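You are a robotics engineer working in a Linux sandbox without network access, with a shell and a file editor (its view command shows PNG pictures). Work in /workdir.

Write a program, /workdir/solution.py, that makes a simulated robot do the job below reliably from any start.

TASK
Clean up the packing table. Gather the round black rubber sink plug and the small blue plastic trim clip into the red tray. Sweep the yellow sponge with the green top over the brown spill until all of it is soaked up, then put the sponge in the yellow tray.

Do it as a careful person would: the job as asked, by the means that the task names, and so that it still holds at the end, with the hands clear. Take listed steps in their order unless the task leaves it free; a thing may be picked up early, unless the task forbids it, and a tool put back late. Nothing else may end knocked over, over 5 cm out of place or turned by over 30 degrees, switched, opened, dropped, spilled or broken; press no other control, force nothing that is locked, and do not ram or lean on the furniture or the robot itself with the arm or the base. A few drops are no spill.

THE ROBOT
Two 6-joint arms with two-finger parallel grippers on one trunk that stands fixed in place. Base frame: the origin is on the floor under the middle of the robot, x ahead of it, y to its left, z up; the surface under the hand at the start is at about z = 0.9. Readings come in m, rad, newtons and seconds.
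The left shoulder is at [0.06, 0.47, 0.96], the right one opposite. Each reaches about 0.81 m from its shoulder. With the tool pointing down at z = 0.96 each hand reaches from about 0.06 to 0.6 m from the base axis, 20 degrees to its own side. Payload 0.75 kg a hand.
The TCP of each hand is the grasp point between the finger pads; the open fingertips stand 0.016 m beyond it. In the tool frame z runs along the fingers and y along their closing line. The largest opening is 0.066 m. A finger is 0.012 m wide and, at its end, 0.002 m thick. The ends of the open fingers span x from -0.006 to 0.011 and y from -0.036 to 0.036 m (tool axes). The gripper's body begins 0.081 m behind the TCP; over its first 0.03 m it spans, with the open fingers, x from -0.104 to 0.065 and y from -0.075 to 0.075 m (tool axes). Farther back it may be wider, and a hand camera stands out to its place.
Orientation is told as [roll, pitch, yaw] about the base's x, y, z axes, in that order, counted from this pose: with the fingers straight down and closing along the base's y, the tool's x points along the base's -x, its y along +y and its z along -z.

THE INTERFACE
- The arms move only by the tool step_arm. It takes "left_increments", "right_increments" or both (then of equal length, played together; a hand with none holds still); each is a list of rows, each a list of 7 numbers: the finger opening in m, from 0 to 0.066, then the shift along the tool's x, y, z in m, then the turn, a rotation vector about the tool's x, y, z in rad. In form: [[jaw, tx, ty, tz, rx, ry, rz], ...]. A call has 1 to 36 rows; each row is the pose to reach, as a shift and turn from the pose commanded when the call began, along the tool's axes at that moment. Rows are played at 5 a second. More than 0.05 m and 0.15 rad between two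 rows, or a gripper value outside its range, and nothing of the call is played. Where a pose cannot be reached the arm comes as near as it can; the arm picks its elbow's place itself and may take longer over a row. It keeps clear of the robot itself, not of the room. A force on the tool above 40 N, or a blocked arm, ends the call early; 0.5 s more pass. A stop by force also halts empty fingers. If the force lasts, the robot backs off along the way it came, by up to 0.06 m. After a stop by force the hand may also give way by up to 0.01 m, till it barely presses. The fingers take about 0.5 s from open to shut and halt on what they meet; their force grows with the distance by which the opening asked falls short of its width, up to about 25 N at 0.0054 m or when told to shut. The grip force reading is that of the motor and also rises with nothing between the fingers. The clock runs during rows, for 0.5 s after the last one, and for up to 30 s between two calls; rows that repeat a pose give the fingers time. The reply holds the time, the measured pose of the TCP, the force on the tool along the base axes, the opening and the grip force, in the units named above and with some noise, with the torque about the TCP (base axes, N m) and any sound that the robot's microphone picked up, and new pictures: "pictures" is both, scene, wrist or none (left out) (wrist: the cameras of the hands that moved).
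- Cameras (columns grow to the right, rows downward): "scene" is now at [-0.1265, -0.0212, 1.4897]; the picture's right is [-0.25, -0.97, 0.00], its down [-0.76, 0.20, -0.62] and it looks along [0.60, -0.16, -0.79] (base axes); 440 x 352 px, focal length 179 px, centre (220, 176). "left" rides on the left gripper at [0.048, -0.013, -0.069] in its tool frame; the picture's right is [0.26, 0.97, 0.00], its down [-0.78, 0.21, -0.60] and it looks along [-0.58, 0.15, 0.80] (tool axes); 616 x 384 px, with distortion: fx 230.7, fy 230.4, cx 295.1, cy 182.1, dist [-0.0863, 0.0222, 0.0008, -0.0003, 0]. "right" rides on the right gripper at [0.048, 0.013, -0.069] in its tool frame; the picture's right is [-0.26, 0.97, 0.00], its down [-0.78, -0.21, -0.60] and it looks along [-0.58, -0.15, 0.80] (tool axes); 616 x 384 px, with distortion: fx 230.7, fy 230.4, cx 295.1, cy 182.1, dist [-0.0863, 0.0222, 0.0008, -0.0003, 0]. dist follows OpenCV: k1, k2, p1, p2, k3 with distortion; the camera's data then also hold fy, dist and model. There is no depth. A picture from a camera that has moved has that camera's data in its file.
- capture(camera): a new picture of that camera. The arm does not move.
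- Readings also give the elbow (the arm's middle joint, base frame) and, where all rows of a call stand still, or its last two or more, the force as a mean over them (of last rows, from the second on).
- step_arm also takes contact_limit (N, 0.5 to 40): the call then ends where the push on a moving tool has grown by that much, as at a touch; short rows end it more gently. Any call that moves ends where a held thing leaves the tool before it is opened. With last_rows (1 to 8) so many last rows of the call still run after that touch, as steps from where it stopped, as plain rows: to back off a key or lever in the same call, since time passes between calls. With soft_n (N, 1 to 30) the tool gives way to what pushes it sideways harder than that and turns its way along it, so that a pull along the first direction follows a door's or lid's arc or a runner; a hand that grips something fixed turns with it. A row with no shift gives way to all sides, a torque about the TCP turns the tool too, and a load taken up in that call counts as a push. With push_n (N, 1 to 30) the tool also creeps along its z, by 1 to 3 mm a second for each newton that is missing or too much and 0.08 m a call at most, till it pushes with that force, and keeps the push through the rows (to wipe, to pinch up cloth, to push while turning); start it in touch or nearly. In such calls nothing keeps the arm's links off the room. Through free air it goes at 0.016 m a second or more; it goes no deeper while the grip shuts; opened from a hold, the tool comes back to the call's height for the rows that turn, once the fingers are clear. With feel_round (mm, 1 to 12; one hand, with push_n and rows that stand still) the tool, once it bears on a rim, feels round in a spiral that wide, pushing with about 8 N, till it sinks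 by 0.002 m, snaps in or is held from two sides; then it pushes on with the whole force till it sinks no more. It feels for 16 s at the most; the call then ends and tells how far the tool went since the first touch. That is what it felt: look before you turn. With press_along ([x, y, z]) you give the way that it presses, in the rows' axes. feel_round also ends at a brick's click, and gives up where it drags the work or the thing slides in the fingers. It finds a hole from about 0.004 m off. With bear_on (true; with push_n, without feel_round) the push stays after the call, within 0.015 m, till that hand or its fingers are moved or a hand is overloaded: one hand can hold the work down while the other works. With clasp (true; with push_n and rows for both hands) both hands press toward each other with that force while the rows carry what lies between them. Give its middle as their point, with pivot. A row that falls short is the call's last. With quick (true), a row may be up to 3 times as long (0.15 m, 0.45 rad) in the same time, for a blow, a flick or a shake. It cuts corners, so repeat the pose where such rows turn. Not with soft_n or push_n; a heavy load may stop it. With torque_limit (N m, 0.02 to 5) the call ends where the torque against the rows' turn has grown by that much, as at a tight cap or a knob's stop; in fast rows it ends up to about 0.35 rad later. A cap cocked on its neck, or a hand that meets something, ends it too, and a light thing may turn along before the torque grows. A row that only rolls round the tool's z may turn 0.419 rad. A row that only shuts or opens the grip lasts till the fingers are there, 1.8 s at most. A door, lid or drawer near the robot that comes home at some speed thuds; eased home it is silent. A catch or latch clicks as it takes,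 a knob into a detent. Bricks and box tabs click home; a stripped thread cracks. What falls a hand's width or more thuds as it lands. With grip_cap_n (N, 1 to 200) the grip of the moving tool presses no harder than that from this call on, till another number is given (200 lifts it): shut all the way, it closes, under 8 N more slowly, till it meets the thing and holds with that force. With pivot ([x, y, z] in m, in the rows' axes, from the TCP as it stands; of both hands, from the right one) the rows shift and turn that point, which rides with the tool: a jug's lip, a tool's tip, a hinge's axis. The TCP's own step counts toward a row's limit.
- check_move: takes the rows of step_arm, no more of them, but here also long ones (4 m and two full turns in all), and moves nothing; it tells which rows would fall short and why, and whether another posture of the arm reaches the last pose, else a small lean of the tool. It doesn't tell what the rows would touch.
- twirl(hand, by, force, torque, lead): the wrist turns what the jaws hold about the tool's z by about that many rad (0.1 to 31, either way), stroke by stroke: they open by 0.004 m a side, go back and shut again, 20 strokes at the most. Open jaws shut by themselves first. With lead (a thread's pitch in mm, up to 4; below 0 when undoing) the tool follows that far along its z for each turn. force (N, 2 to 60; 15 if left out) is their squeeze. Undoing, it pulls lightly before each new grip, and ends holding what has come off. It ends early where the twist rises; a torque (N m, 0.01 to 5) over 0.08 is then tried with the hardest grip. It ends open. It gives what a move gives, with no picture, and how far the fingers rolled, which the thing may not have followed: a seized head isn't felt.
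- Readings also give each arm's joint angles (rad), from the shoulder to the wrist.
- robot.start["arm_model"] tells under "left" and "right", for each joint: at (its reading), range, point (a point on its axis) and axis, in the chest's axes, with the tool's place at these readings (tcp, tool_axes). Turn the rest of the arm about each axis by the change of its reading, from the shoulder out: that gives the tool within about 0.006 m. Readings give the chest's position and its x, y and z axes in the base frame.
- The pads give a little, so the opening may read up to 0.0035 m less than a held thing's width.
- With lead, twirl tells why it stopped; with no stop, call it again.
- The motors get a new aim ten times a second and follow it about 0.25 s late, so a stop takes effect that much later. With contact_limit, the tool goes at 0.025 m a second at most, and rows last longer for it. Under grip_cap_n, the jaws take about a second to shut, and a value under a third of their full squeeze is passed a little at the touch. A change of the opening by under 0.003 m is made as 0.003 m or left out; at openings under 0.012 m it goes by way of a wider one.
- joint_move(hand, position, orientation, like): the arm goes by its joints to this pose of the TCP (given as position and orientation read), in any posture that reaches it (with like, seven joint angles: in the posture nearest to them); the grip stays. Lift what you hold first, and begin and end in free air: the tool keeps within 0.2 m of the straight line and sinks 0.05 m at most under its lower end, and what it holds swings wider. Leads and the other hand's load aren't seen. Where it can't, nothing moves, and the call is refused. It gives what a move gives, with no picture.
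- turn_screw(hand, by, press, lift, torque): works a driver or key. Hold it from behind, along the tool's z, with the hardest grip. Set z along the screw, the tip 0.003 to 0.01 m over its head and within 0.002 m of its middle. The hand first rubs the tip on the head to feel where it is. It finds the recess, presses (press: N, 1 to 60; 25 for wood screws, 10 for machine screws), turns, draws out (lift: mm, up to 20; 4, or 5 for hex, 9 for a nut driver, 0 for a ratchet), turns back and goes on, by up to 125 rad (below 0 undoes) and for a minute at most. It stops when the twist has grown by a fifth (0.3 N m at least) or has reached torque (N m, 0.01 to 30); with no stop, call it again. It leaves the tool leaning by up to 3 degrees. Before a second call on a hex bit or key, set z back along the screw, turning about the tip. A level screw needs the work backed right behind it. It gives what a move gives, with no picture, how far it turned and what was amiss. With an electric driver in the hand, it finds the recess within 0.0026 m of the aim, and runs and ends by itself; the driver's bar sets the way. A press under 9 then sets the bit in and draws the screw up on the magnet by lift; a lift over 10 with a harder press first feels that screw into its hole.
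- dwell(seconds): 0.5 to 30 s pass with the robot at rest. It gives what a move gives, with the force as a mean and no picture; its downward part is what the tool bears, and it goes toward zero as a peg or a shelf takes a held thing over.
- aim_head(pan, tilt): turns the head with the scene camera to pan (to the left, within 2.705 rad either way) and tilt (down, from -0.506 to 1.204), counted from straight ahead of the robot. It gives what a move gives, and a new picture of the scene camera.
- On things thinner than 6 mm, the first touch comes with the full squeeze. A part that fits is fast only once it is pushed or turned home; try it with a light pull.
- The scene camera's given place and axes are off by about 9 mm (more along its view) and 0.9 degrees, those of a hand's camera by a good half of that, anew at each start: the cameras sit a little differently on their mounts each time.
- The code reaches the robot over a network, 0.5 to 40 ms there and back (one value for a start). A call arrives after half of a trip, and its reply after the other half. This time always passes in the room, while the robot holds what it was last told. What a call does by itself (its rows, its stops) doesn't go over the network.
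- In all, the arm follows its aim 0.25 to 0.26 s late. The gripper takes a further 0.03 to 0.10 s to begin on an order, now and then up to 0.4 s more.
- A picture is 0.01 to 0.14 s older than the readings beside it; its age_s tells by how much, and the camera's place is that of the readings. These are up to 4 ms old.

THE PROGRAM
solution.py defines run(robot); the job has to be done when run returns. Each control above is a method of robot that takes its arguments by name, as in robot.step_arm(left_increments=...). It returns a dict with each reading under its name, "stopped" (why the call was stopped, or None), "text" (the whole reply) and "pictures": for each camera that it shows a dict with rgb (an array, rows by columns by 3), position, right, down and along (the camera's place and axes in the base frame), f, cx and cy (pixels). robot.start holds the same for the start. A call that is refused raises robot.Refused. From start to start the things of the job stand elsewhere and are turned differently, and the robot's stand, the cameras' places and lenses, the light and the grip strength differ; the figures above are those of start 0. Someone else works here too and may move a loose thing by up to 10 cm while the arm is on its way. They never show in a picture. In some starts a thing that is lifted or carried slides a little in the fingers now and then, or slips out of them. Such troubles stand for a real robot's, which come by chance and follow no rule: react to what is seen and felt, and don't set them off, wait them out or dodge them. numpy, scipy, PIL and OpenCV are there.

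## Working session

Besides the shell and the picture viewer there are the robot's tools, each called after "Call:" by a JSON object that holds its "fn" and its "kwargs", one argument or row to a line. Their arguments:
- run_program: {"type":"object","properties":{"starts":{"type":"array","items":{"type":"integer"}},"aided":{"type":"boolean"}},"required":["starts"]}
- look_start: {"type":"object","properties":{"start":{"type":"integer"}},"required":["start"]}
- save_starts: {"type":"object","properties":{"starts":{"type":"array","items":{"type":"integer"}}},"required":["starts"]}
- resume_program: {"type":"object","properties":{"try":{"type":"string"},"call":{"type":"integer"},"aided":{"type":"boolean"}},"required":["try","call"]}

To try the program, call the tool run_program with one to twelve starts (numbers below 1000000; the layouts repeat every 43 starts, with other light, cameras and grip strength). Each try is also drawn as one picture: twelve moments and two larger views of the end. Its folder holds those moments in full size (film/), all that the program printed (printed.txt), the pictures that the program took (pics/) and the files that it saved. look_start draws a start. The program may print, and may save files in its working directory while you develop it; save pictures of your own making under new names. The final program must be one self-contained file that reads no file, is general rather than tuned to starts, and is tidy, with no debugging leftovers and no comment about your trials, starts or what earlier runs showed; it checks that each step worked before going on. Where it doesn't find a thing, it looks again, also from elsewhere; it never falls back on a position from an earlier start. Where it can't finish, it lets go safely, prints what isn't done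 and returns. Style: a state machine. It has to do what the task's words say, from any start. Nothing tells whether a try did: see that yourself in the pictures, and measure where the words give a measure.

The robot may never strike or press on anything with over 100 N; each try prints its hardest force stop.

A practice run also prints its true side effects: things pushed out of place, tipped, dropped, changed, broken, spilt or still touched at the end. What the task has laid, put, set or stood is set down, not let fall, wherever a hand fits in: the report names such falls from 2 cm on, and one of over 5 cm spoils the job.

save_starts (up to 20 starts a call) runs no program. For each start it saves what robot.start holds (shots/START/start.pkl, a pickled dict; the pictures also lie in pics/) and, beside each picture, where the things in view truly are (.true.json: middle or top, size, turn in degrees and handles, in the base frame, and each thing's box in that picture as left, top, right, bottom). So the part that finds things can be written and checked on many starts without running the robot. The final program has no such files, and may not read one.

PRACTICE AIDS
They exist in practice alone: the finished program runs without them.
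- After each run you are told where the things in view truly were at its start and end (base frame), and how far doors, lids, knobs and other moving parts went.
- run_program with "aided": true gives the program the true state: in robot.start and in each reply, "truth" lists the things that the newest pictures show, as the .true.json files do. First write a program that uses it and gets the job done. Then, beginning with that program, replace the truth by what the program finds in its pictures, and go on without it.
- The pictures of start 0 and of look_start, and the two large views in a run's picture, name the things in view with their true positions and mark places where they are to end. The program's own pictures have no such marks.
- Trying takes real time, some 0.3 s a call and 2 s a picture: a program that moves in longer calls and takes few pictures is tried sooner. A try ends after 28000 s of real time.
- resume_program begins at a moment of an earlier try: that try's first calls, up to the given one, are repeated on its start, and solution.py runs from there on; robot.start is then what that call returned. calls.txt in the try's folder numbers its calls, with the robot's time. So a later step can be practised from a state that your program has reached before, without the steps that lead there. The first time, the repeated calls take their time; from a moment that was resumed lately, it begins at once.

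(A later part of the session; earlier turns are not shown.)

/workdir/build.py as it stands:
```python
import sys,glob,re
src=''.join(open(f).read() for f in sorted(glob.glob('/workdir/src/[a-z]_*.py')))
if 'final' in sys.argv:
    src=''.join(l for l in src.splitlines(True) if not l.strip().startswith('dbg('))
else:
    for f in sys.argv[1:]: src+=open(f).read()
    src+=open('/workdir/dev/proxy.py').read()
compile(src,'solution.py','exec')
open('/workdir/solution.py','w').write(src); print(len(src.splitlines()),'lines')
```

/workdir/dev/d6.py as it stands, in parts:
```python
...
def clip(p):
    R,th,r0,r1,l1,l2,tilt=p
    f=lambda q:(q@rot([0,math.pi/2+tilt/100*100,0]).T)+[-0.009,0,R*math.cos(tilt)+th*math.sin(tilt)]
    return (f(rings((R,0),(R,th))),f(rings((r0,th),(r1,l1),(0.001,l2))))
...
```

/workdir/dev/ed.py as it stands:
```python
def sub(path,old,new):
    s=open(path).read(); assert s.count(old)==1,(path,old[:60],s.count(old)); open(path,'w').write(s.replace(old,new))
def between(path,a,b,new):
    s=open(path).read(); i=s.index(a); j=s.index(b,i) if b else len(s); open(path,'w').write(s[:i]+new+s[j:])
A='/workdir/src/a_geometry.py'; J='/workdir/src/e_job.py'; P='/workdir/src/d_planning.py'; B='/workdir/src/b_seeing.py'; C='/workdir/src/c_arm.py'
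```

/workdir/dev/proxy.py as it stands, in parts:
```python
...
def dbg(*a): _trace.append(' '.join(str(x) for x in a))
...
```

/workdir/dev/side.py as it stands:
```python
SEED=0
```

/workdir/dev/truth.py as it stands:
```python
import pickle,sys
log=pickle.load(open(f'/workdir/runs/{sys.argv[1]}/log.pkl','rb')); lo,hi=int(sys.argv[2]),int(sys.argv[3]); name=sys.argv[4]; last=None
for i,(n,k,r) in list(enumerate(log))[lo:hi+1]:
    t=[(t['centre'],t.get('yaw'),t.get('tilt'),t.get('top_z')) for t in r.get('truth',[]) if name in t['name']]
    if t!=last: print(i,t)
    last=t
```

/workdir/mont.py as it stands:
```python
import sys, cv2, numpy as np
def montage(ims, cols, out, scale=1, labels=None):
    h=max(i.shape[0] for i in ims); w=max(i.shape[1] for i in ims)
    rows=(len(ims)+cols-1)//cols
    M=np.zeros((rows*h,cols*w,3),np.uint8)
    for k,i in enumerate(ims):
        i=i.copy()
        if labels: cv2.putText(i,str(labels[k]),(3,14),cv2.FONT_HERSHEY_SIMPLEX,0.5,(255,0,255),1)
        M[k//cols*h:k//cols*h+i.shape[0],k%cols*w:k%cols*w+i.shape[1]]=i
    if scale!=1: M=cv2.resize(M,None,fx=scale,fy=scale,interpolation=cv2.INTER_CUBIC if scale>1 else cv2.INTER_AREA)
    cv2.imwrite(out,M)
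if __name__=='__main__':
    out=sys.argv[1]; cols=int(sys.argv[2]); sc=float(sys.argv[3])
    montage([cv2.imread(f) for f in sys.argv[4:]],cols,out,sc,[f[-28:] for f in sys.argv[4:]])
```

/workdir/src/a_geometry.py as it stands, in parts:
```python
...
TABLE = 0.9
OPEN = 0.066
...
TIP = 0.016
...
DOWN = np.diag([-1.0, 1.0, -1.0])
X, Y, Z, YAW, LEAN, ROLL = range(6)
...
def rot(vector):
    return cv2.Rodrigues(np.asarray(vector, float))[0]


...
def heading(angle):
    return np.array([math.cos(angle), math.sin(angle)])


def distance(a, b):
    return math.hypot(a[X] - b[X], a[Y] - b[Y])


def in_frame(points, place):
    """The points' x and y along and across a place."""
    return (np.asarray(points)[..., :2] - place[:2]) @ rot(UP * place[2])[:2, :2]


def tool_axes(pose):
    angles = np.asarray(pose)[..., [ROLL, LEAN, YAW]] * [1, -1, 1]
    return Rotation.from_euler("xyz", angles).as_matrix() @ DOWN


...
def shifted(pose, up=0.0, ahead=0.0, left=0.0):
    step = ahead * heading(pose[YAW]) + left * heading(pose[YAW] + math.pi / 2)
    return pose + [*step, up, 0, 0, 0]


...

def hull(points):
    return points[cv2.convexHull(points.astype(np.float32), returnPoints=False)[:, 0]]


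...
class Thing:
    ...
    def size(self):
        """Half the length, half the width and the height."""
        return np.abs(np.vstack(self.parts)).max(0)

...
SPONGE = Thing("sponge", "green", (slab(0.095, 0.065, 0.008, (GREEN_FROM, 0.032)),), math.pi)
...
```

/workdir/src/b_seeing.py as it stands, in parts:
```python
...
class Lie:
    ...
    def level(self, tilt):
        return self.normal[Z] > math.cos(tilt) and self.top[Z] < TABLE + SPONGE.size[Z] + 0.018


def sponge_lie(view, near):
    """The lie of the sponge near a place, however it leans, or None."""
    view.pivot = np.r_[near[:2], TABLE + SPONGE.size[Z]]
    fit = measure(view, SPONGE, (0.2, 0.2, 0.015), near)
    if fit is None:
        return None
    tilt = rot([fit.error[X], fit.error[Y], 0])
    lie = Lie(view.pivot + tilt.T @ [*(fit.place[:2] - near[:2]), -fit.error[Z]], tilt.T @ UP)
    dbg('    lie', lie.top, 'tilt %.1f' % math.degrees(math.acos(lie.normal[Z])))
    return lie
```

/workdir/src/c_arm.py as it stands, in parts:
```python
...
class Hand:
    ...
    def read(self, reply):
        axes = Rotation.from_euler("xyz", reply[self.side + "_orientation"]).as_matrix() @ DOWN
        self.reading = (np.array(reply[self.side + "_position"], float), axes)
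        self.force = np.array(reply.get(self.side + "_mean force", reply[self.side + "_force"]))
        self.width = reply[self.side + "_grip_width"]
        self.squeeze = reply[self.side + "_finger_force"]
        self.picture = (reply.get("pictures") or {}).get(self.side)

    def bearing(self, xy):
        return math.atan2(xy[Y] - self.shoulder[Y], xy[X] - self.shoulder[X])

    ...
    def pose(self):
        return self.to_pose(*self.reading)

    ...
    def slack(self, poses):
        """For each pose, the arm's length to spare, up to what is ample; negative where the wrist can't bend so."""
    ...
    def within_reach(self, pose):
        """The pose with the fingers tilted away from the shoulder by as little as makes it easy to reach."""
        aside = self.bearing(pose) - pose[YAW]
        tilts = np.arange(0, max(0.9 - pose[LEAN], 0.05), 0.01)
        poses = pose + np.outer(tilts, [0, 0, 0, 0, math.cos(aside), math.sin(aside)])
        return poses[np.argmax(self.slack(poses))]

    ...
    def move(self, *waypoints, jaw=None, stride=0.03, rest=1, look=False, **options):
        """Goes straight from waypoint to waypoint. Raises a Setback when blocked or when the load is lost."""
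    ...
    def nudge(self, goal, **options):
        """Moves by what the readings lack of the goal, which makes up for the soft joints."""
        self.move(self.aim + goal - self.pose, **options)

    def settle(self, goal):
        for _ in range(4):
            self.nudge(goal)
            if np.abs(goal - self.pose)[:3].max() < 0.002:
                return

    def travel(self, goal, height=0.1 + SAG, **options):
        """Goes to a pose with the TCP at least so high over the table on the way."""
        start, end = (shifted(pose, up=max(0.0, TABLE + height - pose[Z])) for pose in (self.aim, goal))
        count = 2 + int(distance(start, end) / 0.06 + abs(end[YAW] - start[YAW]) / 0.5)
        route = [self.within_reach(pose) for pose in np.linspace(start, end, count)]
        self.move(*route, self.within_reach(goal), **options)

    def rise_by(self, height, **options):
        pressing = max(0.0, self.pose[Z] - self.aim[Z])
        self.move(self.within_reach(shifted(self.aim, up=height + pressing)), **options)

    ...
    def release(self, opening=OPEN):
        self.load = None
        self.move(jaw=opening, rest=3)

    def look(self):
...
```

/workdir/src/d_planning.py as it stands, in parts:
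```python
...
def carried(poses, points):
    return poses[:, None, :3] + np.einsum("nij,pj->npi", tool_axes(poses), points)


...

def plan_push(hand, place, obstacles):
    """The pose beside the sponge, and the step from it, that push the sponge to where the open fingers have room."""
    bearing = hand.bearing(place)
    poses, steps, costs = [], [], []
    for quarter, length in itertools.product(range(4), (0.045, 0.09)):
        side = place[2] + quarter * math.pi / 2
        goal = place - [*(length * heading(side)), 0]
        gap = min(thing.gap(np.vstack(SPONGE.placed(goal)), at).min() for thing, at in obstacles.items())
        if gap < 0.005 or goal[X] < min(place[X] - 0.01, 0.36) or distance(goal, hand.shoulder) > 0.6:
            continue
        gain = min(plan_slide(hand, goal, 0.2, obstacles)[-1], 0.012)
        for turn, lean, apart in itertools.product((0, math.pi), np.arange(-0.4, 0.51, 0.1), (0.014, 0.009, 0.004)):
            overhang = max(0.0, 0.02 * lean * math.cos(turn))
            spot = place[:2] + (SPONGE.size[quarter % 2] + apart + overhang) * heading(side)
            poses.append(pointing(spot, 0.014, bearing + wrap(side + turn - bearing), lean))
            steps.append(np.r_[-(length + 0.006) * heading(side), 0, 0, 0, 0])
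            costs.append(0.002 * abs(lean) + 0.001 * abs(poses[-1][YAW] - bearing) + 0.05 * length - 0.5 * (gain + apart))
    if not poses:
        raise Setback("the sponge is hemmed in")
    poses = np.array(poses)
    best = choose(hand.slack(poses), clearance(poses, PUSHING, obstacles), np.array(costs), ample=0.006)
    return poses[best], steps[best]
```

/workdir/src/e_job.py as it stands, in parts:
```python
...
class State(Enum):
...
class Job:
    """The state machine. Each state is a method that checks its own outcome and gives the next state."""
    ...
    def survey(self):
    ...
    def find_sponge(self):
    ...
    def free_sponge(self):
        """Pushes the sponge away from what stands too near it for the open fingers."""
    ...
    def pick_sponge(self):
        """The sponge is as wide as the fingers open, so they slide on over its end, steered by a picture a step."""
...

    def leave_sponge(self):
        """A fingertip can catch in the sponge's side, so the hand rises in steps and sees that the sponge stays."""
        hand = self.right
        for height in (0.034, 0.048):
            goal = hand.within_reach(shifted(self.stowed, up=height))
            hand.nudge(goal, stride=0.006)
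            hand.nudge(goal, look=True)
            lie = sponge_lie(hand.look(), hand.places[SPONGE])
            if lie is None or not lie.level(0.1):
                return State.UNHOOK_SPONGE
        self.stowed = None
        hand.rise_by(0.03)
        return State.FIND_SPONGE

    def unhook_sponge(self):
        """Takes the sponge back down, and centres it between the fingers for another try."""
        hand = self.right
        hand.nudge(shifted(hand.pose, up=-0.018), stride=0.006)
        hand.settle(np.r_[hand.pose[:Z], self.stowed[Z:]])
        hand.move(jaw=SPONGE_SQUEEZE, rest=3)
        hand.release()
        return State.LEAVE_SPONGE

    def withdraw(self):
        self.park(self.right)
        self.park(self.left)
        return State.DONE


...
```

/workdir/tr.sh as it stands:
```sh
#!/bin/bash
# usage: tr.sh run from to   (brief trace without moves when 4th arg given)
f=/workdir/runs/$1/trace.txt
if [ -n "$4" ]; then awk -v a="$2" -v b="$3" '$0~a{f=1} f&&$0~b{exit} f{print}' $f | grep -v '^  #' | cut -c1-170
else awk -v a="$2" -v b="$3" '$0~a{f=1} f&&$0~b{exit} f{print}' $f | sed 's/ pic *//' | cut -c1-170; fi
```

View /workdir/tmp/a.png

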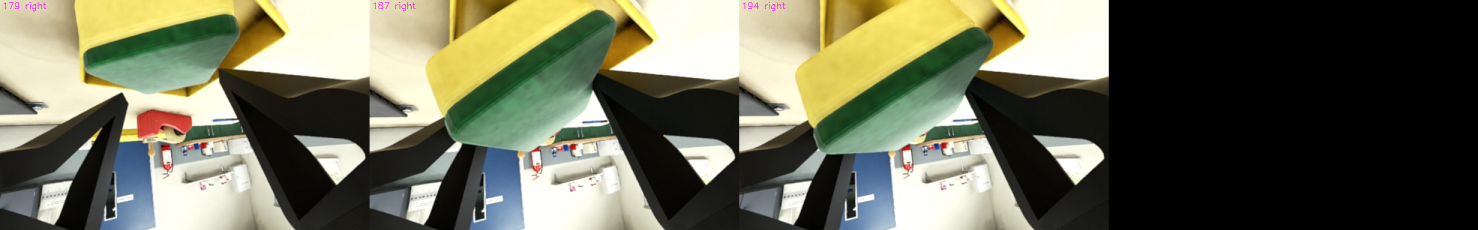

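```bash
cd /workdir; ./tr.sh 031_start43 '#170 r' '#204' | grep -v fit; python3 dev/truth.py 031_start43 170 200 sponge
```

```text
  #170 r t=306.7 n=3 p=[0.6325, -0.1472, 0.9598] o=[0.032, -0.56, 0.562] F=[7.97, 5.37, 6.49] w=0.0463 ff=4.7
  #171 r t=307.9 n=3 p=[0.6318, -0.1468, 0.9507] o=[0.039, -0.56, 0.554] F=[7.53, 4.44, 6.36] w=0.0463 ff=4.8
  #172 r t=309.0 n=3 p=[0.6317, -0.1473, 0.942] o=[0.037, -0.564, 0.555] F=[6.7, 4.4, 6.44] w=0.0463 ff=4.9
  #173 r t=310.2 n=3 p=[0.6316, -0.1474, 0.9392] o=[0.037, -0.566, 0.557] F=[6.22, 3.77, 6.86] w=0.0463 ff=4.4
  #174 r t=311.3 n=3 p=[0.6319, -0.1472, 0.9365] o=[0.037, -0.569, 0.557] F=[5.81, 3.82, 7.11] w=0.0463 ff=4.7
  #175 r t=312.5 n=3 p=[0.6317, -0.1475, 0.9324] o=[0.037, -0.569, 0.555] F=[8.04, 4.63, 7.61] w=0.0463 ff=5.3
    lowered, off [-0.0004 -0.0005 -0.0029 -0.0035  0.0081  0.0021]
  #176 r t=313.4 n=2 p=[0.6327, -0.1472, 0.9297] o=[0.035, -0.562, 0.558] F=[-13.9, -8.1, 2.0] w=0.0463 ff=4.7
  #177 r t=314.8 n=3 p=[0.6327, -0.1477, 0.9262] o=[0.03, -0.555, 0.562] F=[-20.71, -11.2, -1.21] w=0.066 ff=0.1
STATE LEAVE_SPONGE
  #178 r t=316.9 n=8 p=[0.633, -0.1466, 0.9323] o=[0.04, -0.556, 0.55] F=[2.2, 0.8, -7.3] w=0.066 ff=0.2
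  #179 r t=318.1 n=3 p=[0.6354, -0.145, 0.9653] o=[0.031, -0.614, 0.56] F=[-2.5, -2.8, -8.7] w=0.066 ff=0.1
    lie [ 0.643  -0.1378  0.9471] tilt 16.6
STATE UNHOOK_SPONGE
  #180 r t=319.6 n=4 p=[0.6357, -0.1451, 0.9542] o=[0.031, -0.625, 0.557] F=[27.2, 14.5, 3.6] w=0.066 ff=0.1
  #181 r t=320.6 n=2 p=[0.6326, -0.1447, 0.9515] o=[0.038, -0.599, 0.562] F=[-23.4, -11.8, -3.6] w=0.066 ff=0.0
  #182 r t=321.7 n=2 p=[0.6363, -0.1453, 0.9344] o=[0.031, -0.569, 0.558] F=[-18.0, -9.0, -0.2] w=0.066 ff=0.0
  #183 r t=322.6 n=2 p=[0.6366, -0.145, 0.9318] o=[0.032, -0.56, 0.559] F=[-24.8, -14.1, -1.5] w=0.066 ff=0.1
  #184 r t=324.4 n=3 p=[0.6359, -0.1434, 0.932] o=[0.042, -0.56, 0.551] F=[-19.28, -9.66, 0.62] w=0.0385 ff=7.0stopped in row 2 (right hand): the held thing left the tool
  #185 r t=325.6 n=3 p=[0.6359, -0.1442, 0.9322] o=[0.037, -0.558, 0.553] F=[-12.81, -7.24, -3.76] w=0.066 ff=0.0
STATE LEAVE_SPONGE
  #186 r t=327.6 n=7 p=[0.6333, -0.1453, 0.9469] o=[0.037, -0.586, 0.551] F=[29.2, 15.7, 2.6] w=0.066 ff=0.0
  #187 r t=328.5 n=2 p=[0.6326, -0.1453, 0.9618] o=[0.031, -0.605, 0.564] F=[10.9, 6.4, -4.7] w=0.066 ff=0.0
    lie [ 0.634 -0.137  0.973] tilt 27.8
STATE UNHOOK_SPONGE
  #188 r t=330.1 n=4 p=[0.6327, -0.145, 0.9533] o=[0.031, -0.618, 0.566] F=[23.1, 13.3, 3.6] w=0.066 ff=0.1
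  #189 r t=331.1 n=2 p=[0.6321, -0.1466, 0.9476] o=[0.031, -0.597, 0.558] F=[-16.5, -9.1, -1.1] w=0.066 ff=0.1
  #190 r t=332.0 n=2 p=[0.6336, -0.1457, 0.9312] o=[0.033, -0.557, 0.559] F=[-26.3, -14.7, -3.6] w=0.066 ff=0.0
  #191 r t=333.5 n=3 p=[0.6335, -0.1456, 0.931] o=[0.033, -0.557, 0.559] F=[-16.21, -9.26, 0.57] w=0.0447 ff=5.1stopped in row 2 (right hand): the held thing left the too
  #192 r t=334.9 n=3 p=[0.6334, -0.1455, 0.931] o=[0.035, -0.557, 0.559] F=[4.76, 2.93, 1.53] w=0.0658 ff=0.3
STATE LEAVE_SPONGE
  #193 r t=336.9 n=7 p=[0.6341, -0.1458, 0.9477] o=[0.03, -0.585, 0.56] F=[28.9, 14.9, 2.1] w=0.0658 ff=0.6
  #194 r t=337.8 n=2 p=[0.6339, -0.1462, 0.9629] o=[0.033, -0.613, 0.553] F=[19.3, 10.1, -0.9] w=0.0658 ff=0.3
    lie [ 0.6363 -0.1398  0.9779] tilt 22.8
STATE UNHOOK_SPONGE
  #195 r t=339.4 n=4 p=[0.633, -0.1471, 0.9502] o=[0.031, -0.614, 0.55] F=[25.0, 12.9, 3.4] w=0.0658 ff=0.7
  #196 r t=340.3 n=2 p=[0.6306, -0.1459, 0.9496] o=[0.033, -0.593, 0.569] F=[-25.9, -13.3, -5.0] w=0.0658 ff=0.7
  #197 r t=341.3 n=2 p=[0.6333, -0.1465, 0.9307] o=[0.038, -0.564, 0.56] F=[-25.9, -13.2, -3.3] w=0.0658 ff=0.7
  #198 r t=342.8 n=3 p=[0.6341, -0.1466, 0.9305] o=[0.039, -0.564, 0.553] F=[-23.02, -11.83, -0.9] w=0.0455 ff=5.0stopped in row 1 (right hand): the held thing left the t
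  #199 r t=344.2 n=3 p=[0.6339, -0.1463, 0.9304] o=[0.042, -0.563, 0.552] F=[3.77, 2.37, 1.31] w=0.066 ff=0.1
STATE LEAVE_SPONGE
  #200 r t=346.1 n=7 p=[0.6343, -0.1476, 0.9461] o=[0.03, -0.584, 0.558] F=[19.2, 8.6, -2.6] w=0.066 ff=0.0
  #201 r t=347.1 n=2 p=[0.6334, -0.1465, 0.9629] o=[0.03, -0.609, 0.557] F=[7.0, 3.4, -5.5] w=0.066 ff=0.1
    lie [ 0.6348 -0.1531  0.975 ] tilt 19.4
STATE UNHOOK_SPONGE
  #202 r t=348.9 n=5 p=[0.6341, -0.1458, 0.9555] o=[0.031, -0.621, 0.553] F=[23.6, 11.8, 3.0] w=0.066 ff=0.1
  #203 r t=349.8 n=2 p=[0.6311, -0.1454, 0.9448] o=[0.037, -0.592, 0.558] F=[-26.1, -14.3, -4.8] w=0.066 ff=0.1
170 [([0.642, -0.135, 0.949], None, None, 0.97)]
171 [([0.641, -0.135, 0.94], None, None, 0.961)]
172 [([0.641, -0.135, 0.933], None, None, 0.957)]
173 [([0.641, -0.135, 0.93], None, None, 0.956)]
174 [([0.641, -0.135, 0.928], None, None, 0.954)]
175 [([0.641, -0.135, 0.924], None, None, 0.945)]
176 [([0.641, -0.135, 0.922], None, None, 0.941)]
177 [([0.64, -0.135, 0.92], None, None, 0.937)]
178 [([0.64, -0.135, 0.921], None, None, 0.937)]
179 [([0.634, -0.138, 0.932], None, None, 0.961)]
180 [([0.634, -0.138, 0.931], None, None, 0.96)]
181 [([0.634, -0.139, 0.931], None, None, 0.96)]
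182 [([0.635, -0.138, 0.928], None, None, 0.958)]
183 [([0.635, -0.138, 0.927], None, None, 0.958)]
184 [([0.634, -0.136, 0.928], None, None, 0.959)]
185 [([0.635, -0.138, 0.931], None, None, 0.96)]
186 [([0.633, -0.14, 0.945], None, None, 0.974)]
187 [([0.632, -0.14, 0.96], None, None, 0.989)]
188 [([0.633, -0.14, 0.951], None, None, 0.981)]
189 [([0.632, -0.141, 0.945], None, None, 0.974)]
190 [([0.633, -0.141, 0.932], None, None, 0.962)]
191 [([0.633, -0.14, 0.933], None, None, 0.963)]
192 [([0.634, -0.14, 0.932], None, None, 0.961)]
193 [([0.634, -0.14, 0.948], None, None, 0.977)]
194 [([0.634, -0.14, 0.964], None, None, 0.991)]
195 [([0.633, -0.141, 0.951], None, None, 0.978)]
196 [([0.631, -0.14, 0.95], None, None, 0.978)]
197 [([0.634, -0.141, 0.932], None, None, 0.962)]
198 [([0.634, -0.141, 0.933], None, None, 0.963)]
199 [([0.634, -0.141, 0.932], None, None, 0.962)]
200 [([0.635, -0.142, 0.947], None, None, 0.977)]
```

```bash
cd /workdir; cat dev/exp10.py; cat dev/proxy.py; cat dev/truth.py; cat dev/lib.py
```

```text
def run(robot):
    job=Job(robot); job.survey(); R=job.right; job.goals=['spill',SPONGE]
    rng=np.random.default_rng(int(robot.start['left_position'][0]*1e4))
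    def tru():
        return np.array([t['centre']+[t['top_z']] for t in robot.log[-1][2]['truth'] if t['name']=='sponge'][0])
    home=None
    modes=MODES
    off=int(rng.integers(len(modes)))
    for trial in range(12):
        mode=modes[(trial+off)%len(modes)]
        try:
            st=job.find_sponge()
            if st is State.FREE_SPONGE: job.free_sponge(); job.find_sponge()
            job.pick_sponge()
            g=job.grip
            if home is None: home=np.r_[R.places[SPONGE][:2]+[0.01,0.06]]
            new=np.r_[home[:2]+rng.uniform(-0.015,0.015,2),g[Z],rng.uniform(-0.1,0.8),g[LEAN:]]
            R.move(shifted(new,up=0.025)); R.settle(shifted(new,up=0.016) if mode=='drop' else new); R.release()
            low=R.pose.copy(); low[Z]=g[Z]
            out=''
            for k in range(4):
                if mode=='roll':
                    s=rng.choice([-1,1]); rl=np.array([0,0,0,0,0,0.13*s])
                    R.move(shifted(R.aim,up=0.012,left=-0.003*s)+rl,shifted(R.aim,up=0.04,left=-0.012*s)+rl,stride=0.006)
                    R.nudge(shifted(low,up=0.036,left=-0.012*s),look=True)
                else:
                    R.move(shifted(R.aim,up=0.03 if mode=='plain' or k else 0.015),stride=0.006); R.nudge(shifted(low,up=0.036),look=True)
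                t1=tru(); lie=sponge_lie(R.look(),low[[X,Y,YAW]])
                dbg('    LIE',len(robot.log)-1,t1,lie)
                out+=' %d'%(1000*(t1[3]-0.932))
                if t1[3]<0.936: break
                R.nudge(shifted(R.pose,up=-0.018),stride=0.006); low=np.r_[R.pose[:2],low[Z:]]; R.settle(low)
            print(mode+out,end=' | ')
            R.rise_by(0.04); R.places[SPONGE]=new[[X,Y,YAW]]
        except Setback as e:
            print(trial,mode,'SETBACK',e); R.release(); R.move(shifted(R.aim,ahead=-0.05)); R.rise_by(0.06)


import pickle as _pk
np.set_printoptions(precision=4,suppress=True,linewidth=220)
_trace=[]
def dbg(*a): _trace.append(' '.join(str(x) for x in a))
class Proxy:
    def __init__(s,robot): s._r=robot; s.start=robot.start; s.Refused=robot.Refused; s.log=[('start',{},dict(robot.start))]
    def __getattr__(s,n):
        f=getattr(s._r,n)
        def g(**k):
            r=f(**k); s.log.append((n,k,dict(r)))
            side='left' if 'left_increments' in k else 'right' if 'right_increments' in k else None
            if side:
                ex={a:b for a,b in k.items() if 'incr' not in a}
                short=[r[a] for a in r if 'out of reach' in a or 'sound' in a or 'hear' in a]
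                dbg(f"  #{len(s.log)-1} {side[0]} t={r['t']:.1f} n={len(k[side+'_increments'])} p={r[side+'_position']} o={r[side+'_orientation']} F={r.get(side+'_mean force',r[side+'_force'])} w={r[side+'_grip_width']} ff={r[side+'_finger_force']} {'pic' if ex.pop('pictures',0) else ''} {ex or ''} {r['stopped'] or ''} {short or ''}")
            else: dbg(f"  #{len(s.log)-1} {n} {k}")
            return r
        return g
    def dump(s):
        _pk.dump(s.log,open('log.pkl','wb')); open('trace.txt','w').write('\n'.join(_trace)+'\n')
_main=run
def run(robot):
    p=Proxy(robot)
    try: _main(p)
    finally: p.dump()
import pickle,sys
log=pickle.load(open(f'/workdir/runs/{sys.argv[1]}/log.pkl','rb')); lo,hi=int(sys.argv[2]),int(sys.argv[3]); name=sys.argv[4]; last=None
for i,(n,k,r) in list(enumerate(log))[lo:hi+1]:
    t=[(t['centre'],t.get('yaw'),t.get('tilt'),t.get('top_z')) for t in r.get('truth',[]) if name in t['name']]
    if t!=last: print(i,t)
    last=t
import sys,pickle,glob; sys.path.insert(0,'/workdir')
for f in sorted(glob.glob('/workdir/src/[a-z]_*.py')): exec(compile(open(f).read(),f,'exec'))
from mont import montage
np.set_printoptions(precision=4,suppress=True,linewidth=200)
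def dbg(*a): pass
class Fake:
    def __init__(s,log): s.start=log[0][2]
def load(run): return pickle.load(open(f'/workdir/runs/{run}/log.pkl','rb'))
def true(r,thing):
    for t in r.get('truth',[]):
        if t['name']==thing.name or (t['name']=='parts tray' and 'tray' in thing.name and abs(t['size'][0]-2*thing.size[0])<0.003):
            return np.r_[t['centre'][:2],np.radians(t.get('yaw',0))]
S=(0,1,2,4,5,6,7,8,9,10,11,12)
def overlay(pic,v,th,f,half=110,z=2):
    b=min(candidates(v,th)[:3],key=lambda b:distance(b.place,f.place)); u,w=b.contour.mean(0).astype(int)
    im=np.ascontiguousarray(np.pad(pic['rgb'],((half,half),(half,half),(0,0)))[w:w+2*half,u:u+2*half,::-1]); im=cv2.resize(im,None,fx=z,fy=z,interpolation=cv2.INTER_CUBIC)
    for part in th.placed(f.place):
        sil=v.silhouette(part,f.error); px=cv2.projectPoints(np.c_[sil,np.ones(len(sil))],np.zeros(3),np.zeros(3),v.lens,v.dist)[0][:,0]
        cv2.polylines(im,[np.round(((px-[u-half,w-half])+0.5)*z-0.5).astype(np.int32)],True,(0,0,255),1)
    for e in v.edge(b.contour,len(th.parts)==1): cv2.circle(im,tuple(np.round((e-[u-half,w-half]+0.5)*z-0.5).astype(int)),0,(255,0,0))
    return im
```

```bash
cd /workdir; cp -r src tmp/src_ctx4; cat > dev/exp12.py <<'EOF'

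def creep(R,height,left=0.0):
    for _ in range(20):
        lack=height-R.pose[Z]
        if abs(lack)<0.0015: break
        R.move(R.within_reach(shifted(R.aim,up=float(np.clip(lack,-0.006,0.006)),left=left if R.pose[Z]<height-0.006 else 0)),stride=0.002)
def tip(pose,s): return pose[:3]+tool_axes(pose)@[0,s*OPEN/2,TIP]
def run(robot):
    job=Job(robot); job.survey(); R=job.right; job.goals=['spill',SPONGE]
    rng=np.random.default_rng(int(robot.start['left_position'][0]*1e4))
    def tru():
        return np.array([t['centre']+[t['top_z']] for t in robot.log[-1][2]['truth'] if t['name']=='sponge'][0])
    others=np.array([t['centre'][:2] for t in robot.log[-1][2]['truth'] if t['name']!='sponge' and 'spill' not in t['name'] and t['centre'][2]>0.89])
    home=max((R.shoulder[:2]+0.6*heading(a) for a in np.arange(0.3,1.0,0.02)),key=lambda p:min(np.linalg.norm(others-q,axis=1).min() for q in (p,p-0.08*heading(R.bearing(p)))))
    off=int(rng.integers(len(MODES)))
    for trial in range(12):
        mode=MODES[(trial+off)%len(MODES)]
        try:
            st=job.find_sponge()
            if st is State.FREE_SPONGE: job.free_sponge(); job.find_sponge()
            job.slide[2]=0.45
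            job.pick_sponge()
            g=job.grip
            new=np.r_[home[:2]+rng.uniform(-0.01,0.01,2),g[Z],R.bearing(home)+rng.uniform(-0.4,0.4),g[LEAN:]]
            R.travel(shifted(new,up=0.04),height=0.07); R.nudge(shifted(new,up=0.012)); R.settle(new); R.release()
            near=new[[X,Y,YAW]]; t0=tru()
            clear=TABLE+0.036+TIP*math.cos(R.pose[LEAN])
            creep(R,clear,left=PUSH*rng.choice([-1,1]))
            out=''
            for k in range(3):
                R.move(look=True); t1=tru(); lie=sponge_lie(R.look(),near)
                n=in_frame(lie.normal,np.r_[0,0,R.pose[YAW]]) if lie else np.zeros(2)
                dbg('    LIE',len(robot.log)-1,t1,n)
                out+=' %d(%.2f,%.2f)'%(1000*(t1[3]-0.932),*n)
                if t1[3]<0.935: break
                s=-np.sign(n[1]); p=R.pose
                if mode=='drag':
                    R.nudge(shifted(p,left=0.015*s),stride=0.004)
                else:
                    if mode=='roll': q=p+[0,0,0,0,0,-s*0.26]
                    else:
                        ax=tool_axes(p); sp=min((ax@rot([0,0,a]) for a in (-0.5,0.5)),key=lambda m:s*m[2,1])
                        r,pi,y=Rotation.from_matrix(sp@DOWN).as_euler('xyz'); q=np.r_[p[:3],y,-pi,r]
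                    a=tip(p,s); a[Z]=TABLE+0.021
                    q[:3]+=a-tip(q,s)
                    side=np.r_[s*heading(p[YAW]+math.pi/2),0,0,0,0]
                    R.nudge(q+0.002*side,stride=0.004); R.nudge(q+0.006*side,stride=0.004); R.nudge(q+0.012*side,stride=0.004)
                    dbg('    down',tru(),tip(R.pose,s),tip(R.pose,-s))
                    creep(R,R.pose[Z]+0.015)
            out+=' m%d'%(1000*distance(t0,t1))
            print(mode+out,end=' | ')
            R.rise_by(0.04); R.places[SPONGE]=near
        except Setback as e:
            print(trial,mode,'SETBACK',e); R.release(); R.move(shifted(R.aim,ahead=-0.05)); R.rise_by(0.06)
EOF
echo "MODES=['drag','roll','spin']; PUSH=0.0008" > dev/side.py; python3 build.py dev/side.py dev/exp12.py
```

```text
1336 lines
```

Call:
{"fn": "run_program", "kwargs": {
  "starts": [2,3],
  "aided": true
}}

```text
start 2: the program ran to its end; ended at 229 s after 161 calls; force stops 0; side effects: none; picture: runs/032_start2/film.png
truly, at the start (base frame, m): trim clip middle [0.452, 0.233, 0.909], turned -128.0 degrees; parts tray middle [0.437, 0.016, 0.92], turned 168.0 degrees; sink plug middle [0.47, 0.154, 0.91], turned 16.0 degrees; sponge middle [0.356, -0.293, 0.916]; parts tray middle [0.604, -0.159, 0.915], turned -42.0 degrees; brake pad box middle [0.38, -0.45, 0.937], turned -86.0 degrees
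truly, at the end (base frame, m): trim clip middle [0.452, 0.233, 0.909], turned -128.0 degrees; parts tray middle [0.437, 0.016, 0.92], turned 168.0 degrees; sink plug middle [0.47, 0.154, 0.91], turned 16.0 degrees; sponge middle [0.651, -0.29, 0.93]; parts tray middle [0.604, -0.159, 0.915], turned -43.0 degrees; brake pad box middle [0.38, -0.45, 0.937], turned -86.0 degrees; open job card middle [0.71, -0.43, 0.914], turned 90.0 degrees; top packing table drawer middle [0.424, -0.405, 0.72], slid to 0.0 (shut 0.0, open 0.336); fuel filter box middle [0.38, -0.63, 0.97], turned -98.0 degrees
truly, parts that move: top packing table drawer slides from 0 (shut) to 336 (open) mm: 0 at the start, 0 to 0 on the way, 0 at the end; second packing table drawer slides from 0 (shut) to 336 (open) mm: 0 at the start, 0 to 0 on the way, 0 at the end; scanner clear key slides from 0 (shut) to 4 (open) mm: -0 at the start, -0 to -0 on the way, -0 at the end
drag 11(0.03,0.00) 11(0.02,0.00) 12(0.01,-0.02) m9 | roll 11(-0.01,-0.01) 45(0.33,0.05) 12(-0.00,-0.06) m5 | 2 spin SETBACK the sponge is not where it was
3 drag SETBACK the sponge is not where it was
4 roll SETBACK the sponge is not where it was
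5 spin SETBACK the sponge is not where it was
6 drag SETBACK the sponge is not where it was
7 roll SETBACK the sponge is not where it was
8 spin SETBACK the sponge is not where it was
9 drag SETBACK the sponge is not where it was
10 roll SETBACK the sponge is not where it was
11 spin SETBACK the sponge is not where it was

start 3: the program ran to its end; ended at 586 s after 466 calls; force stops 0; side effects: none; picture: runs/032_start3/film.png
truly, at the start (base frame, m): trim clip middle [0.403, 0.346, 0.909], turned 179.0 degrees; parts tray middle [0.426, 0.131, 0.92], turned -27.0 degrees; sink plug middle [0.665, 0.199, 0.91], turned -20.0 degrees; sponge middle [0.319, -0.189, 0.916]; parts tray middle [0.617, -0.133, 0.915], turned -152.0 degrees; brake pad box middle [0.38, -0.4, 0.937], turned -86.0 degrees
truly, at the end (base frame, m): trim clip middle [0.403, 0.346, 0.909], turned 179.0 degrees; parts tray middle [0.426, 0.131, 0.92], turned -27.0 degrees; sink plug middle [0.665, 0.199, 0.91], turned -20.0 degrees; sponge middle [0.464, -0.032, 0.916]; parts tray middle [0.617, -0.133, 0.915], turned -152.0 degrees; brake pad box middle [0.38, -0.4, 0.937], turned -86.0 degrees; top packing table drawer middle [0.424, -0.355, 0.72], slid to 0.0 (shut 0.0, open 0.336); marker pen middle [0.801, 0.214, 0.909], turned 55.0 degrees; tape dispenser middle [0.891, 0.008, 0.936], turned 66.0 degrees; oil filter box middle [0.446, -0.016, 0.532], turned -88.0 degrees
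truly, parts that move: top packing table drawer slides from 0 (shut) to 336 (open) mm: 0 at the start, 0 to 0 on the way, 0 at the end; second packing table drawer slides from 0 (shut) to 336 (open) mm: 0 at the start, 0 to 0 on the way, 0 at the end
drag 2(-0.00,-0.05) m1 | roll 5(-0.01,-0.09) 0(-0.03,-0.01) m5 | spin 3(-0.01,-0.06) 0(-0.01,0.01) m5 | drag 1(-0.01,0.02) m0 | roll 2(-0.01,0.05) m5 | spin 3(-0.02,0.06) 0(-0.01,-0.02) m13 | drag 5(0.01,-0.08) 7(0.01,-0.11) 7(0.01,-0.12) m27 | roll 0(0.01,0.00) m2 | spin 2(-0.02,-0.06) m3 | drag 3(-0.01,-0.06) 3(-0.01,-0.04) 3(-0.01,-0.04) m24 | roll 0(0.01,0.01) m4 | spin 0(-0.00,-0.01) m0 |
```

```bash
cd /workdir; cat > /tmp/e.py <<'EOF'
exec(open('/workdir/dev/ed.py').read())
sub(C,'''    def travel(self, goal''','''    def creep_up(self, height):
        """Rises slowly, and without the jump of a joint that has stuck, till both fingertips are so high."""
        for _ in range(20):
            lack = TABLE + height - fingertips(self.pose)[:, Z].min()
            if lack < 0.0015:
                return
            self.move(self.within_reach(shifted(self.aim, up=min(lack, 0.006))), stride=0.002)

    def travel(self, goal''')
sub(A,'''def hull(points):''','''def fingertips(pose):
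    """The corners of the open fingertips, the left one's first."""
    return pose[:3] + np.array(list(itertools.product([TIP], (OPEN / 2, -OPEN / 2), (-0.006, 0.006))))[:, ::-1] @ tool_axes(pose).T


def hull(points):''')
sub(P,'''def plan_push(''','''def plan_unhook(hand, side):
    """The pose that lowers the left (1) or right (-1) fingertip beside the sponge while the other stays above it."""
    pose, tip = hand.pose, np.array([[0, side * OPEN / 2, TIP]])
    turns = np.linspace(-0.6, 0.6, 13)
    poses = np.array([[0, 0, 0, pose[YAW] + turn, pose[LEAN], -0.26 * side / math.cos(pose[LEAN])] for turn in turns])
    poses[:, :3] = [*carried(pose[None], tip)[0, 0, :2], TABLE + 0.023] - carried(poses, tip)[:, 0]
    return poses[np.argmax(hand.slack(poses) - 0.04 * np.abs(turns))]


def plan_push(''')
between(J,'    def leave_sponge(self):','    def withdraw(self):','''    def leave_sponge(self):
        """A fingertip can catch in the sponge's side, so the hand rises in steps and sees that the sponge stays."""
        hand = self.right
        before = sponge_lie(hand.look(), hand.places[SPONGE])
        for height in (0.04, 0.055):
            hand.creep_up(height)
            self.lie = sponge_lie(hand.look(), hand.places[SPONGE])
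            if self.lie is None or not (self.lie.level(0.09) or self.lie.same_as(before)):
                return State.UNHOOK_SPONGE
        self.stowed = None
        hand.rise_by(0.04)
        return State.FIND_SPONGE

    def unhook_sponge(self):
        """Lets the raised side of the sponge down and takes that finger away sideways, or goes back down with both."""
        hand = self.right
        slope = 0.0 if self.lie is None else self.lie.normal[:2] @ heading(self.stowed[YAW] + math.pi / 2)
        if abs(slope) > 0.05:
            side = -math.copysign(1, slope)
            low = plan_unhook(hand, side)
            for aside in (0.002, 0.005, 0.009):
                hand.nudge(low + [*(side * aside * heading(self.stowed[YAW] + math.pi / 2)), 0, 0, 0, 0], stride=0.004)
        else:
            hand.nudge(shifted(self.stowed, up=0.01), stride=0.004)
            hand.settle(self.stowed)
        return State.LEAVE_SPONGE

''')
sub(B,'''self.top[Z] < TABLE + SPONGE.size[Z] + 0.018
''','''self.top[Z] < TABLE + SPONGE.size[Z] + 0.018

    def same_as(self, other):
        return other is not None and np.linalg.norm(self.normal - other.normal) < 0.06 and self.top[Z] < other.top[Z] + 0.004
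''')
sub(B,'''dbg('    lie', lie.top, 'tilt''','''dbg('    lie', lie.top, lie.normal[:2], 'tilt''')
EOF
python3 /tmp/e.py
cat > dev/exp13.py <<'EOF'

def run(robot):
    job=Job(robot); job.goals=[SPONGE]; R=job.right
    rng=np.random.default_rng(int(robot.start['left_position'][0]*1e4)+SEED)
    def tru(): return np.array([t['centre']+[t['top_z']] for t in robot.log[-1][2]['truth'] if t['name']=='sponge'][0])
    plain=R.creep_up; state={'n':0}
    def creep(height):
        state['n']+=1; s=rng.choice([-1,1])
        if state['n']==1 and PUSH:
            for _ in range(20):
                lack=TABLE+height-fingertips(R.pose)[:,Z].min()
                if lack<0.006: break
                R.move(R.within_reach(shifted(R.aim,up=0.006,left=PUSH*s)),stride=0.002)
        plain(height); R.move(look=True); dbg('    TRUE',tru()); print('%d'%(1000*(tru()[3]-0.935)),end=' ')
    R.creep_up=creep
    job.run()
EOF
echo "SEED=0; PUSH=0.001" > dev/side.py; python3 build.py dev/side.py dev/exp13.py
```

```text
1327 lines
```

Call:
{"fn": "run_program", "kwargs": {
  "starts": [43,0,1,2,3,4,6,7],
  "aided": true
}}

```text
start 43: the program ran to its end; ended at 121 s after 76 calls; force stops 0; side effects: none; picture: runs/033_start43/film.png
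truly, at the start (base frame, m): parts tray middle [0.317, 0.02, 0.92], turned 177.0 degrees; sink plug middle [0.507, 0.098, 0.91], turned 132.0 degrees; sponge middle [0.404, -0.312, 0.916]; parts tray middle [0.637, -0.13, 0.915], turned -99.0 degrees; brake pad box middle [0.38, -0.45, 0.937], turned -86.0 degrees
truly, at the end (base frame, m): trim clip middle [0.487, 0.243, 0.909], turned -3.0 degrees; parts tray middle [0.317, 0.02, 0.92], turned 177.0 degrees; sink plug middle [0.507, 0.098, 0.91], turned 132.0 degrees; sponge middle [0.636, -0.132, 0.92]; parts tray middle [0.636, -0.131, 0.915], turned -99.0 degrees; brake pad box middle [0.38, -0.45, 0.937], turned -86.0 degrees; fuel filter box middle [0.38, -0.63, 0.97], turned -98.0 degrees
truly, parts that move: top packing table drawer slides from 0 (shut) to 336 (open) mm: 0 at the start, 0 to 0 on the way, 0 at the end; scanner clear key slides from 0 (shut) to 4 (open) mm: -0 at the start, -0 to -0 on the way, -0 at the end; second packing table drawer slides from 0 (shut) to 336 (open) mm: 0 at the start, 0 to 0 on the way, 0 at the end
1 1 The job is done.

start 0: the program ran to its end; ended at 117 s after 75 calls; force stops 0; side effects: none; picture: runs/033_start0/film.png
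truly, at the start (base frame, m): parts tray middle [0.317, 0.02, 0.92], turned 177.0 degrees; sink plug middle [0.507, 0.098, 0.91], turned 132.0 degrees; sponge middle [0.404, -0.312, 0.916]; parts tray middle [0.637, -0.13, 0.915], turned -99.0 degrees; brake pad box middle [0.38, -0.45, 0.937], turned -86.0 degrees
truly, at the end (base frame, m): trim clip middle [0.487, 0.243, 0.909], turned -3.0 degrees; parts tray middle [0.317, 0.02, 0.92], turned 177.0 degrees; sink plug middle [0.507, 0.098, 0.91], turned 132.0 degrees; sponge middle [0.64, -0.134, 0.92]; parts tray middle [0.636, -0.131, 0.915], turned -99.0 degrees; brake pad box middle [0.38, -0.45, 0.937], turned -86.0 degrees; fuel filter box middle [0.38, -0.63, 0.97], turned -98.0 degrees
truly, parts that move: top packing table drawer slides from 0 (shut) to 336 (open) mm: 0 at the start, 0 to 0 on the way, 0 at the end; scanner clear key slides from 0 (shut) to 4 (open) mm: -0 at the start, -0 to -0 on the way, -0 at the end; second packing table drawer slides from 0 (shut) to 336 (open) mm: 0 at the start, 0 to 0 on the way, 0 at the end
6 1 The job is done.

start 1: the program ran to its end; ended at 136 s after 84 calls; force stops 0; side effects: none; picture: runs/033_start1/film.png
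truly, at the start (base frame, m): trim clip middle [0.464, 0.32, 0.909], turned -179.0 degrees; parts tray middle [0.539, 0.078, 0.92], turned 39.0 degrees; sink plug middle [0.496, 0.253, 0.91], turned -90.0 degrees; sponge middle [0.421, -0.244, 0.916]; parts tray middle [0.622, -0.154, 0.915], turned -99.0 degrees; brake pad box middle [0.43, -0.4, 0.937], turned -86.0 degrees
truly, at the end (base frame, m): trim clip middle [0.464, 0.32, 0.909], turned -179.0 degrees; parts tray middle [0.539, 0.078, 0.92], turned 39.0 degrees; sink plug middle [0.496, 0.253, 0.91], turned -90.0 degrees; sponge middle [0.625, -0.152, 0.92]; parts tray middle [0.622, -0.15, 0.915], turned -98.0 degrees; fuel filter box middle [0.43, -0.58, 0.97], turned -98.0 degrees; brake pad box middle [0.43, -0.4, 0.937], turned -86.0 degrees; parts tray middle [0.42, -0.8, 0.93], turned -90.0 degrees
truly, parts that move: top packing table drawer slides from 0 (shut) to 336 (open) mm: 0 at the start, 0 to 0 on the way, 0 at the end; second packing table drawer slides from 0 (shut) to 336 (open) mm: 0 at the start, 0 to 0 on the way, 0 at the end; scanner clear key slides from 0 (shut) to 4 (open) mm: -0 at the start, -0 to -0 on the way, -0 at the end
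19 1 1 The job is done.

start 2: the program ran to its end; ended at 95 s after 54 calls; force stops 0; side effects: none; picture: runs/033_start2/film.png
truly, at the start (base frame, m): trim clip middle [0.452, 0.233, 0.909], turned -128.0 degrees; parts tray middle [0.437, 0.016, 0.92], turned 168.0 degrees; sink plug middle [0.47, 0.154, 0.91], turned 16.0 degrees; sponge middle [0.356, -0.293, 0.916]; parts tray middle [0.604, -0.159, 0.915], turned -42.0 degrees; brake pad box middle [0.38, -0.45, 0.937], turned -86.0 degrees
truly, at the end (base frame, m): trim clip middle [0.452, 0.233, 0.909], turned -128.0 degrees; parts tray middle [0.437, 0.016, 0.92], turned 168.0 degrees; sink plug middle [0.47, 0.154, 0.91], turned 16.0 degrees; sponge middle [0.612, -0.164, 0.92]; parts tray middle [0.604, -0.159, 0.915], turned -43.0 degrees; brake pad box middle [0.38, -0.45, 0.937], turned -86.0 degrees; fuel filter box middle [0.38, -0.63, 0.97], turned -98.0 degrees
truly, parts that move: top packing table drawer slides from 0 (shut) to 336 (open) mm: 0 at the start, 0 to 0 on the way, 0 at the end; second packing table drawer slides from 0 (shut) to 336 (open) mm: 0 at the start, 0 to 0 on the way, 0 at the end
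1 1 The job is done.

start 3: the program ran to its end; ended at 118 s after 73 calls; force stops 0; side effects: none; picture: runs/033_start3/film.png
truly, at the start (base frame, m): trim clip middle [0.403, 0.346, 0.909], turned 179.0 degrees; parts tray middle [0.426, 0.131, 0.92], turned -27.0 degrees; sink plug middle [0.665, 0.199, 0.91], turned -20.0 degrees; sponge middle [0.319, -0.189, 0.916]; parts tray middle [0.617, -0.133, 0.915], turned -152.0 degrees; brake pad box middle [0.38, -0.4, 0.937], turned -86.0 degrees
truly, at the end (base frame, m): trim clip middle [0.403, 0.346, 0.909], turned 179.0 degrees; parts tray middle [0.426, 0.131, 0.92], turned -27.0 degrees; sink plug middle [0.665, 0.199, 0.91], turned -20.0 degrees; sponge middle [0.625, -0.142, 0.92]; parts tray middle [0.617, -0.133, 0.915], turned -152.0 degrees; fuel filter box middle [0.38, -0.58, 0.97], turned -98.0 degrees; brake pad box middle [0.38, -0.4, 0.937], turned -86.0 degrees; parts tray middle [0.37, -0.8, 0.93], turned -90.0 degrees
truly, parts that move: top packing table drawer slides from 0 (shut) to 336 (open) mm: 0 at the start, 0 to 0 on the way, 0 at the end; second packing table drawer slides from 0 (shut) to 336 (open) mm: 0 at the start, 0 to 0 on the way, 0 at the end; scanner clear key slides from 0 (shut) to 4 (open) mm: -0 at the start, -0 to -0 on the way, -0 at the end
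3 18 1 1 The job is done.

start 4: the program ran to its end; ended at 167 s after 109 calls; force stops 0; side effects: none; picture: runs/033_start4/film.png
truly, at the start (base frame, m): trim clip middle [0.366, 0.077, 0.909], turned -149.0 degrees; parts tray middle [0.538, -0.014, 0.92], turned 8.0 degrees; sink plug middle [0.579, 0.187, 0.91], turned 46.0 degrees; sponge middle [0.353, -0.273, 0.916]; parts tray middle [0.619, -0.206, 0.915], turned -33.0 degrees; brake pad box middle [0.43, -0.45, 0.937], turned -86.0 degrees
truly, at the end (base frame, m): trim clip middle [0.366, 0.077, 0.909], turned -149.0 degrees; parts tray middle [0.538, -0.014, 0.92], turned 8.0 degrees; sink plug middle [0.579, 0.187, 0.91], turned 46.0 degrees; sponge middle [0.61, -0.213, 0.92]; parts tray middle [0.615, -0.206, 0.915], turned -33.0 degrees; brake pad box middle [0.43, -0.45, 0.937], turned -86.0 degrees; fuel filter box middle [0.43, -0.63, 0.97], turned -98.0 degrees
truly, parts that move: top packing table drawer slides from 0 (shut) to 336 (open) mm: 0 at the start, 0 to 0 on the way, 0 at the end; second packing table drawer slides from 0 (shut) to 336 (open) mm: 0 at the start, 0 to 0 on the way, 0 at the end; scanner clear key slides from 0 (shut) to 4 (open) mm: -0 at the start, -0 to -0 on the way, -0 at the end
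2 13 38 44 57 4 1 The job is done.

start 6: the program ran to its end; ended at 130 s after 83 calls; force stops 0; side effects: none; picture: runs/033_start6/film.png
truly, at the start (base frame, m): trim clip middle [0.384, 0.262, 0.909], turned 12.0 degrees; parts tray middle [0.349, 0.16, 0.92], turned 175.0 degrees; sink plug middle [0.578, 0.256, 0.91], turned -68.0 degrees; sponge middle [0.388, -0.161, 0.916]; parts tray middle [0.596, -0.08, 0.915], turned -93.0 degrees; brake pad box middle [0.38, -0.35, 0.937], turned -86.0 degrees
truly, at the end (base frame, m): trim clip middle [0.384, 0.262, 0.909], turned 12.0 degrees; parts tray middle [0.349, 0.16, 0.92], turned 175.0 degrees; sink plug middle [0.578, 0.256, 0.91], turned -68.0 degrees; sponge middle [0.591, -0.085, 0.92]; parts tray middle [0.595, -0.078, 0.915], turned -93.0 degrees; fuel filter box middle [0.38, -0.53, 0.97], turned -98.0 degrees; brake pad box middle [0.38, -0.35, 0.937], turned -86.0 degrees; parts tray middle [0.37, -0.75, 0.93], turned -90.0 degrees
truly, parts that move: top packing table drawer slides from 0 (shut) to 336 (open) mm: 0 at the start, 0 to 0 on the way, 0 at the end; second packing table drawer slides from 0 (shut) to 336 (open) mm: 0 at the start, 0 to 0 on the way, 0 at the end
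25 31 1 1 The job is done.

start 7: the program ran to its end; ended at 89 s after 55 calls; force stops 0; side effects: none; picture: runs/033_start7/film.png
truly, at the start (base frame, m): trim clip middle [0.378, 0.203, 0.909], turned 28.0 degrees; parts tray middle [0.472, 0.055, 0.92], turned 0.0 degrees; sink plug middle [0.526, 0.167, 0.91], turned -20.0 degrees; sponge middle [0.349, -0.264, 0.916]; parts tray middle [0.597, -0.155, 0.915], turned 10.0 degrees; brake pad box middle [0.38, -0.45, 0.937], turned -86.0 degrees
truly, at the end (base frame, m): parts tray middle [0.472, 0.055, 0.92], turned 0.0 degrees; sink plug middle [0.526, 0.167, 0.91], turned -20.0 degrees; sponge middle [0.596, -0.15, 0.92]; parts tray middle [0.596, -0.155, 0.915], turned 10.0 degrees; brake pad box middle [0.38, -0.45, 0.937], turned -86.0 degrees; fuel filter box middle [0.38, -0.63, 0.97], turned -98.0 degrees
truly, parts that move: top packing table drawer slides from 0 (shut) to 336 (open) mm: 0 at the start, 0 to 0 on the way, 0 at the end; second packing table drawer slides from 0 (shut) to 336 (open) mm: 0 at the start, 0 to 0 on the way, 0 at the end
3 1 The job is done.
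```

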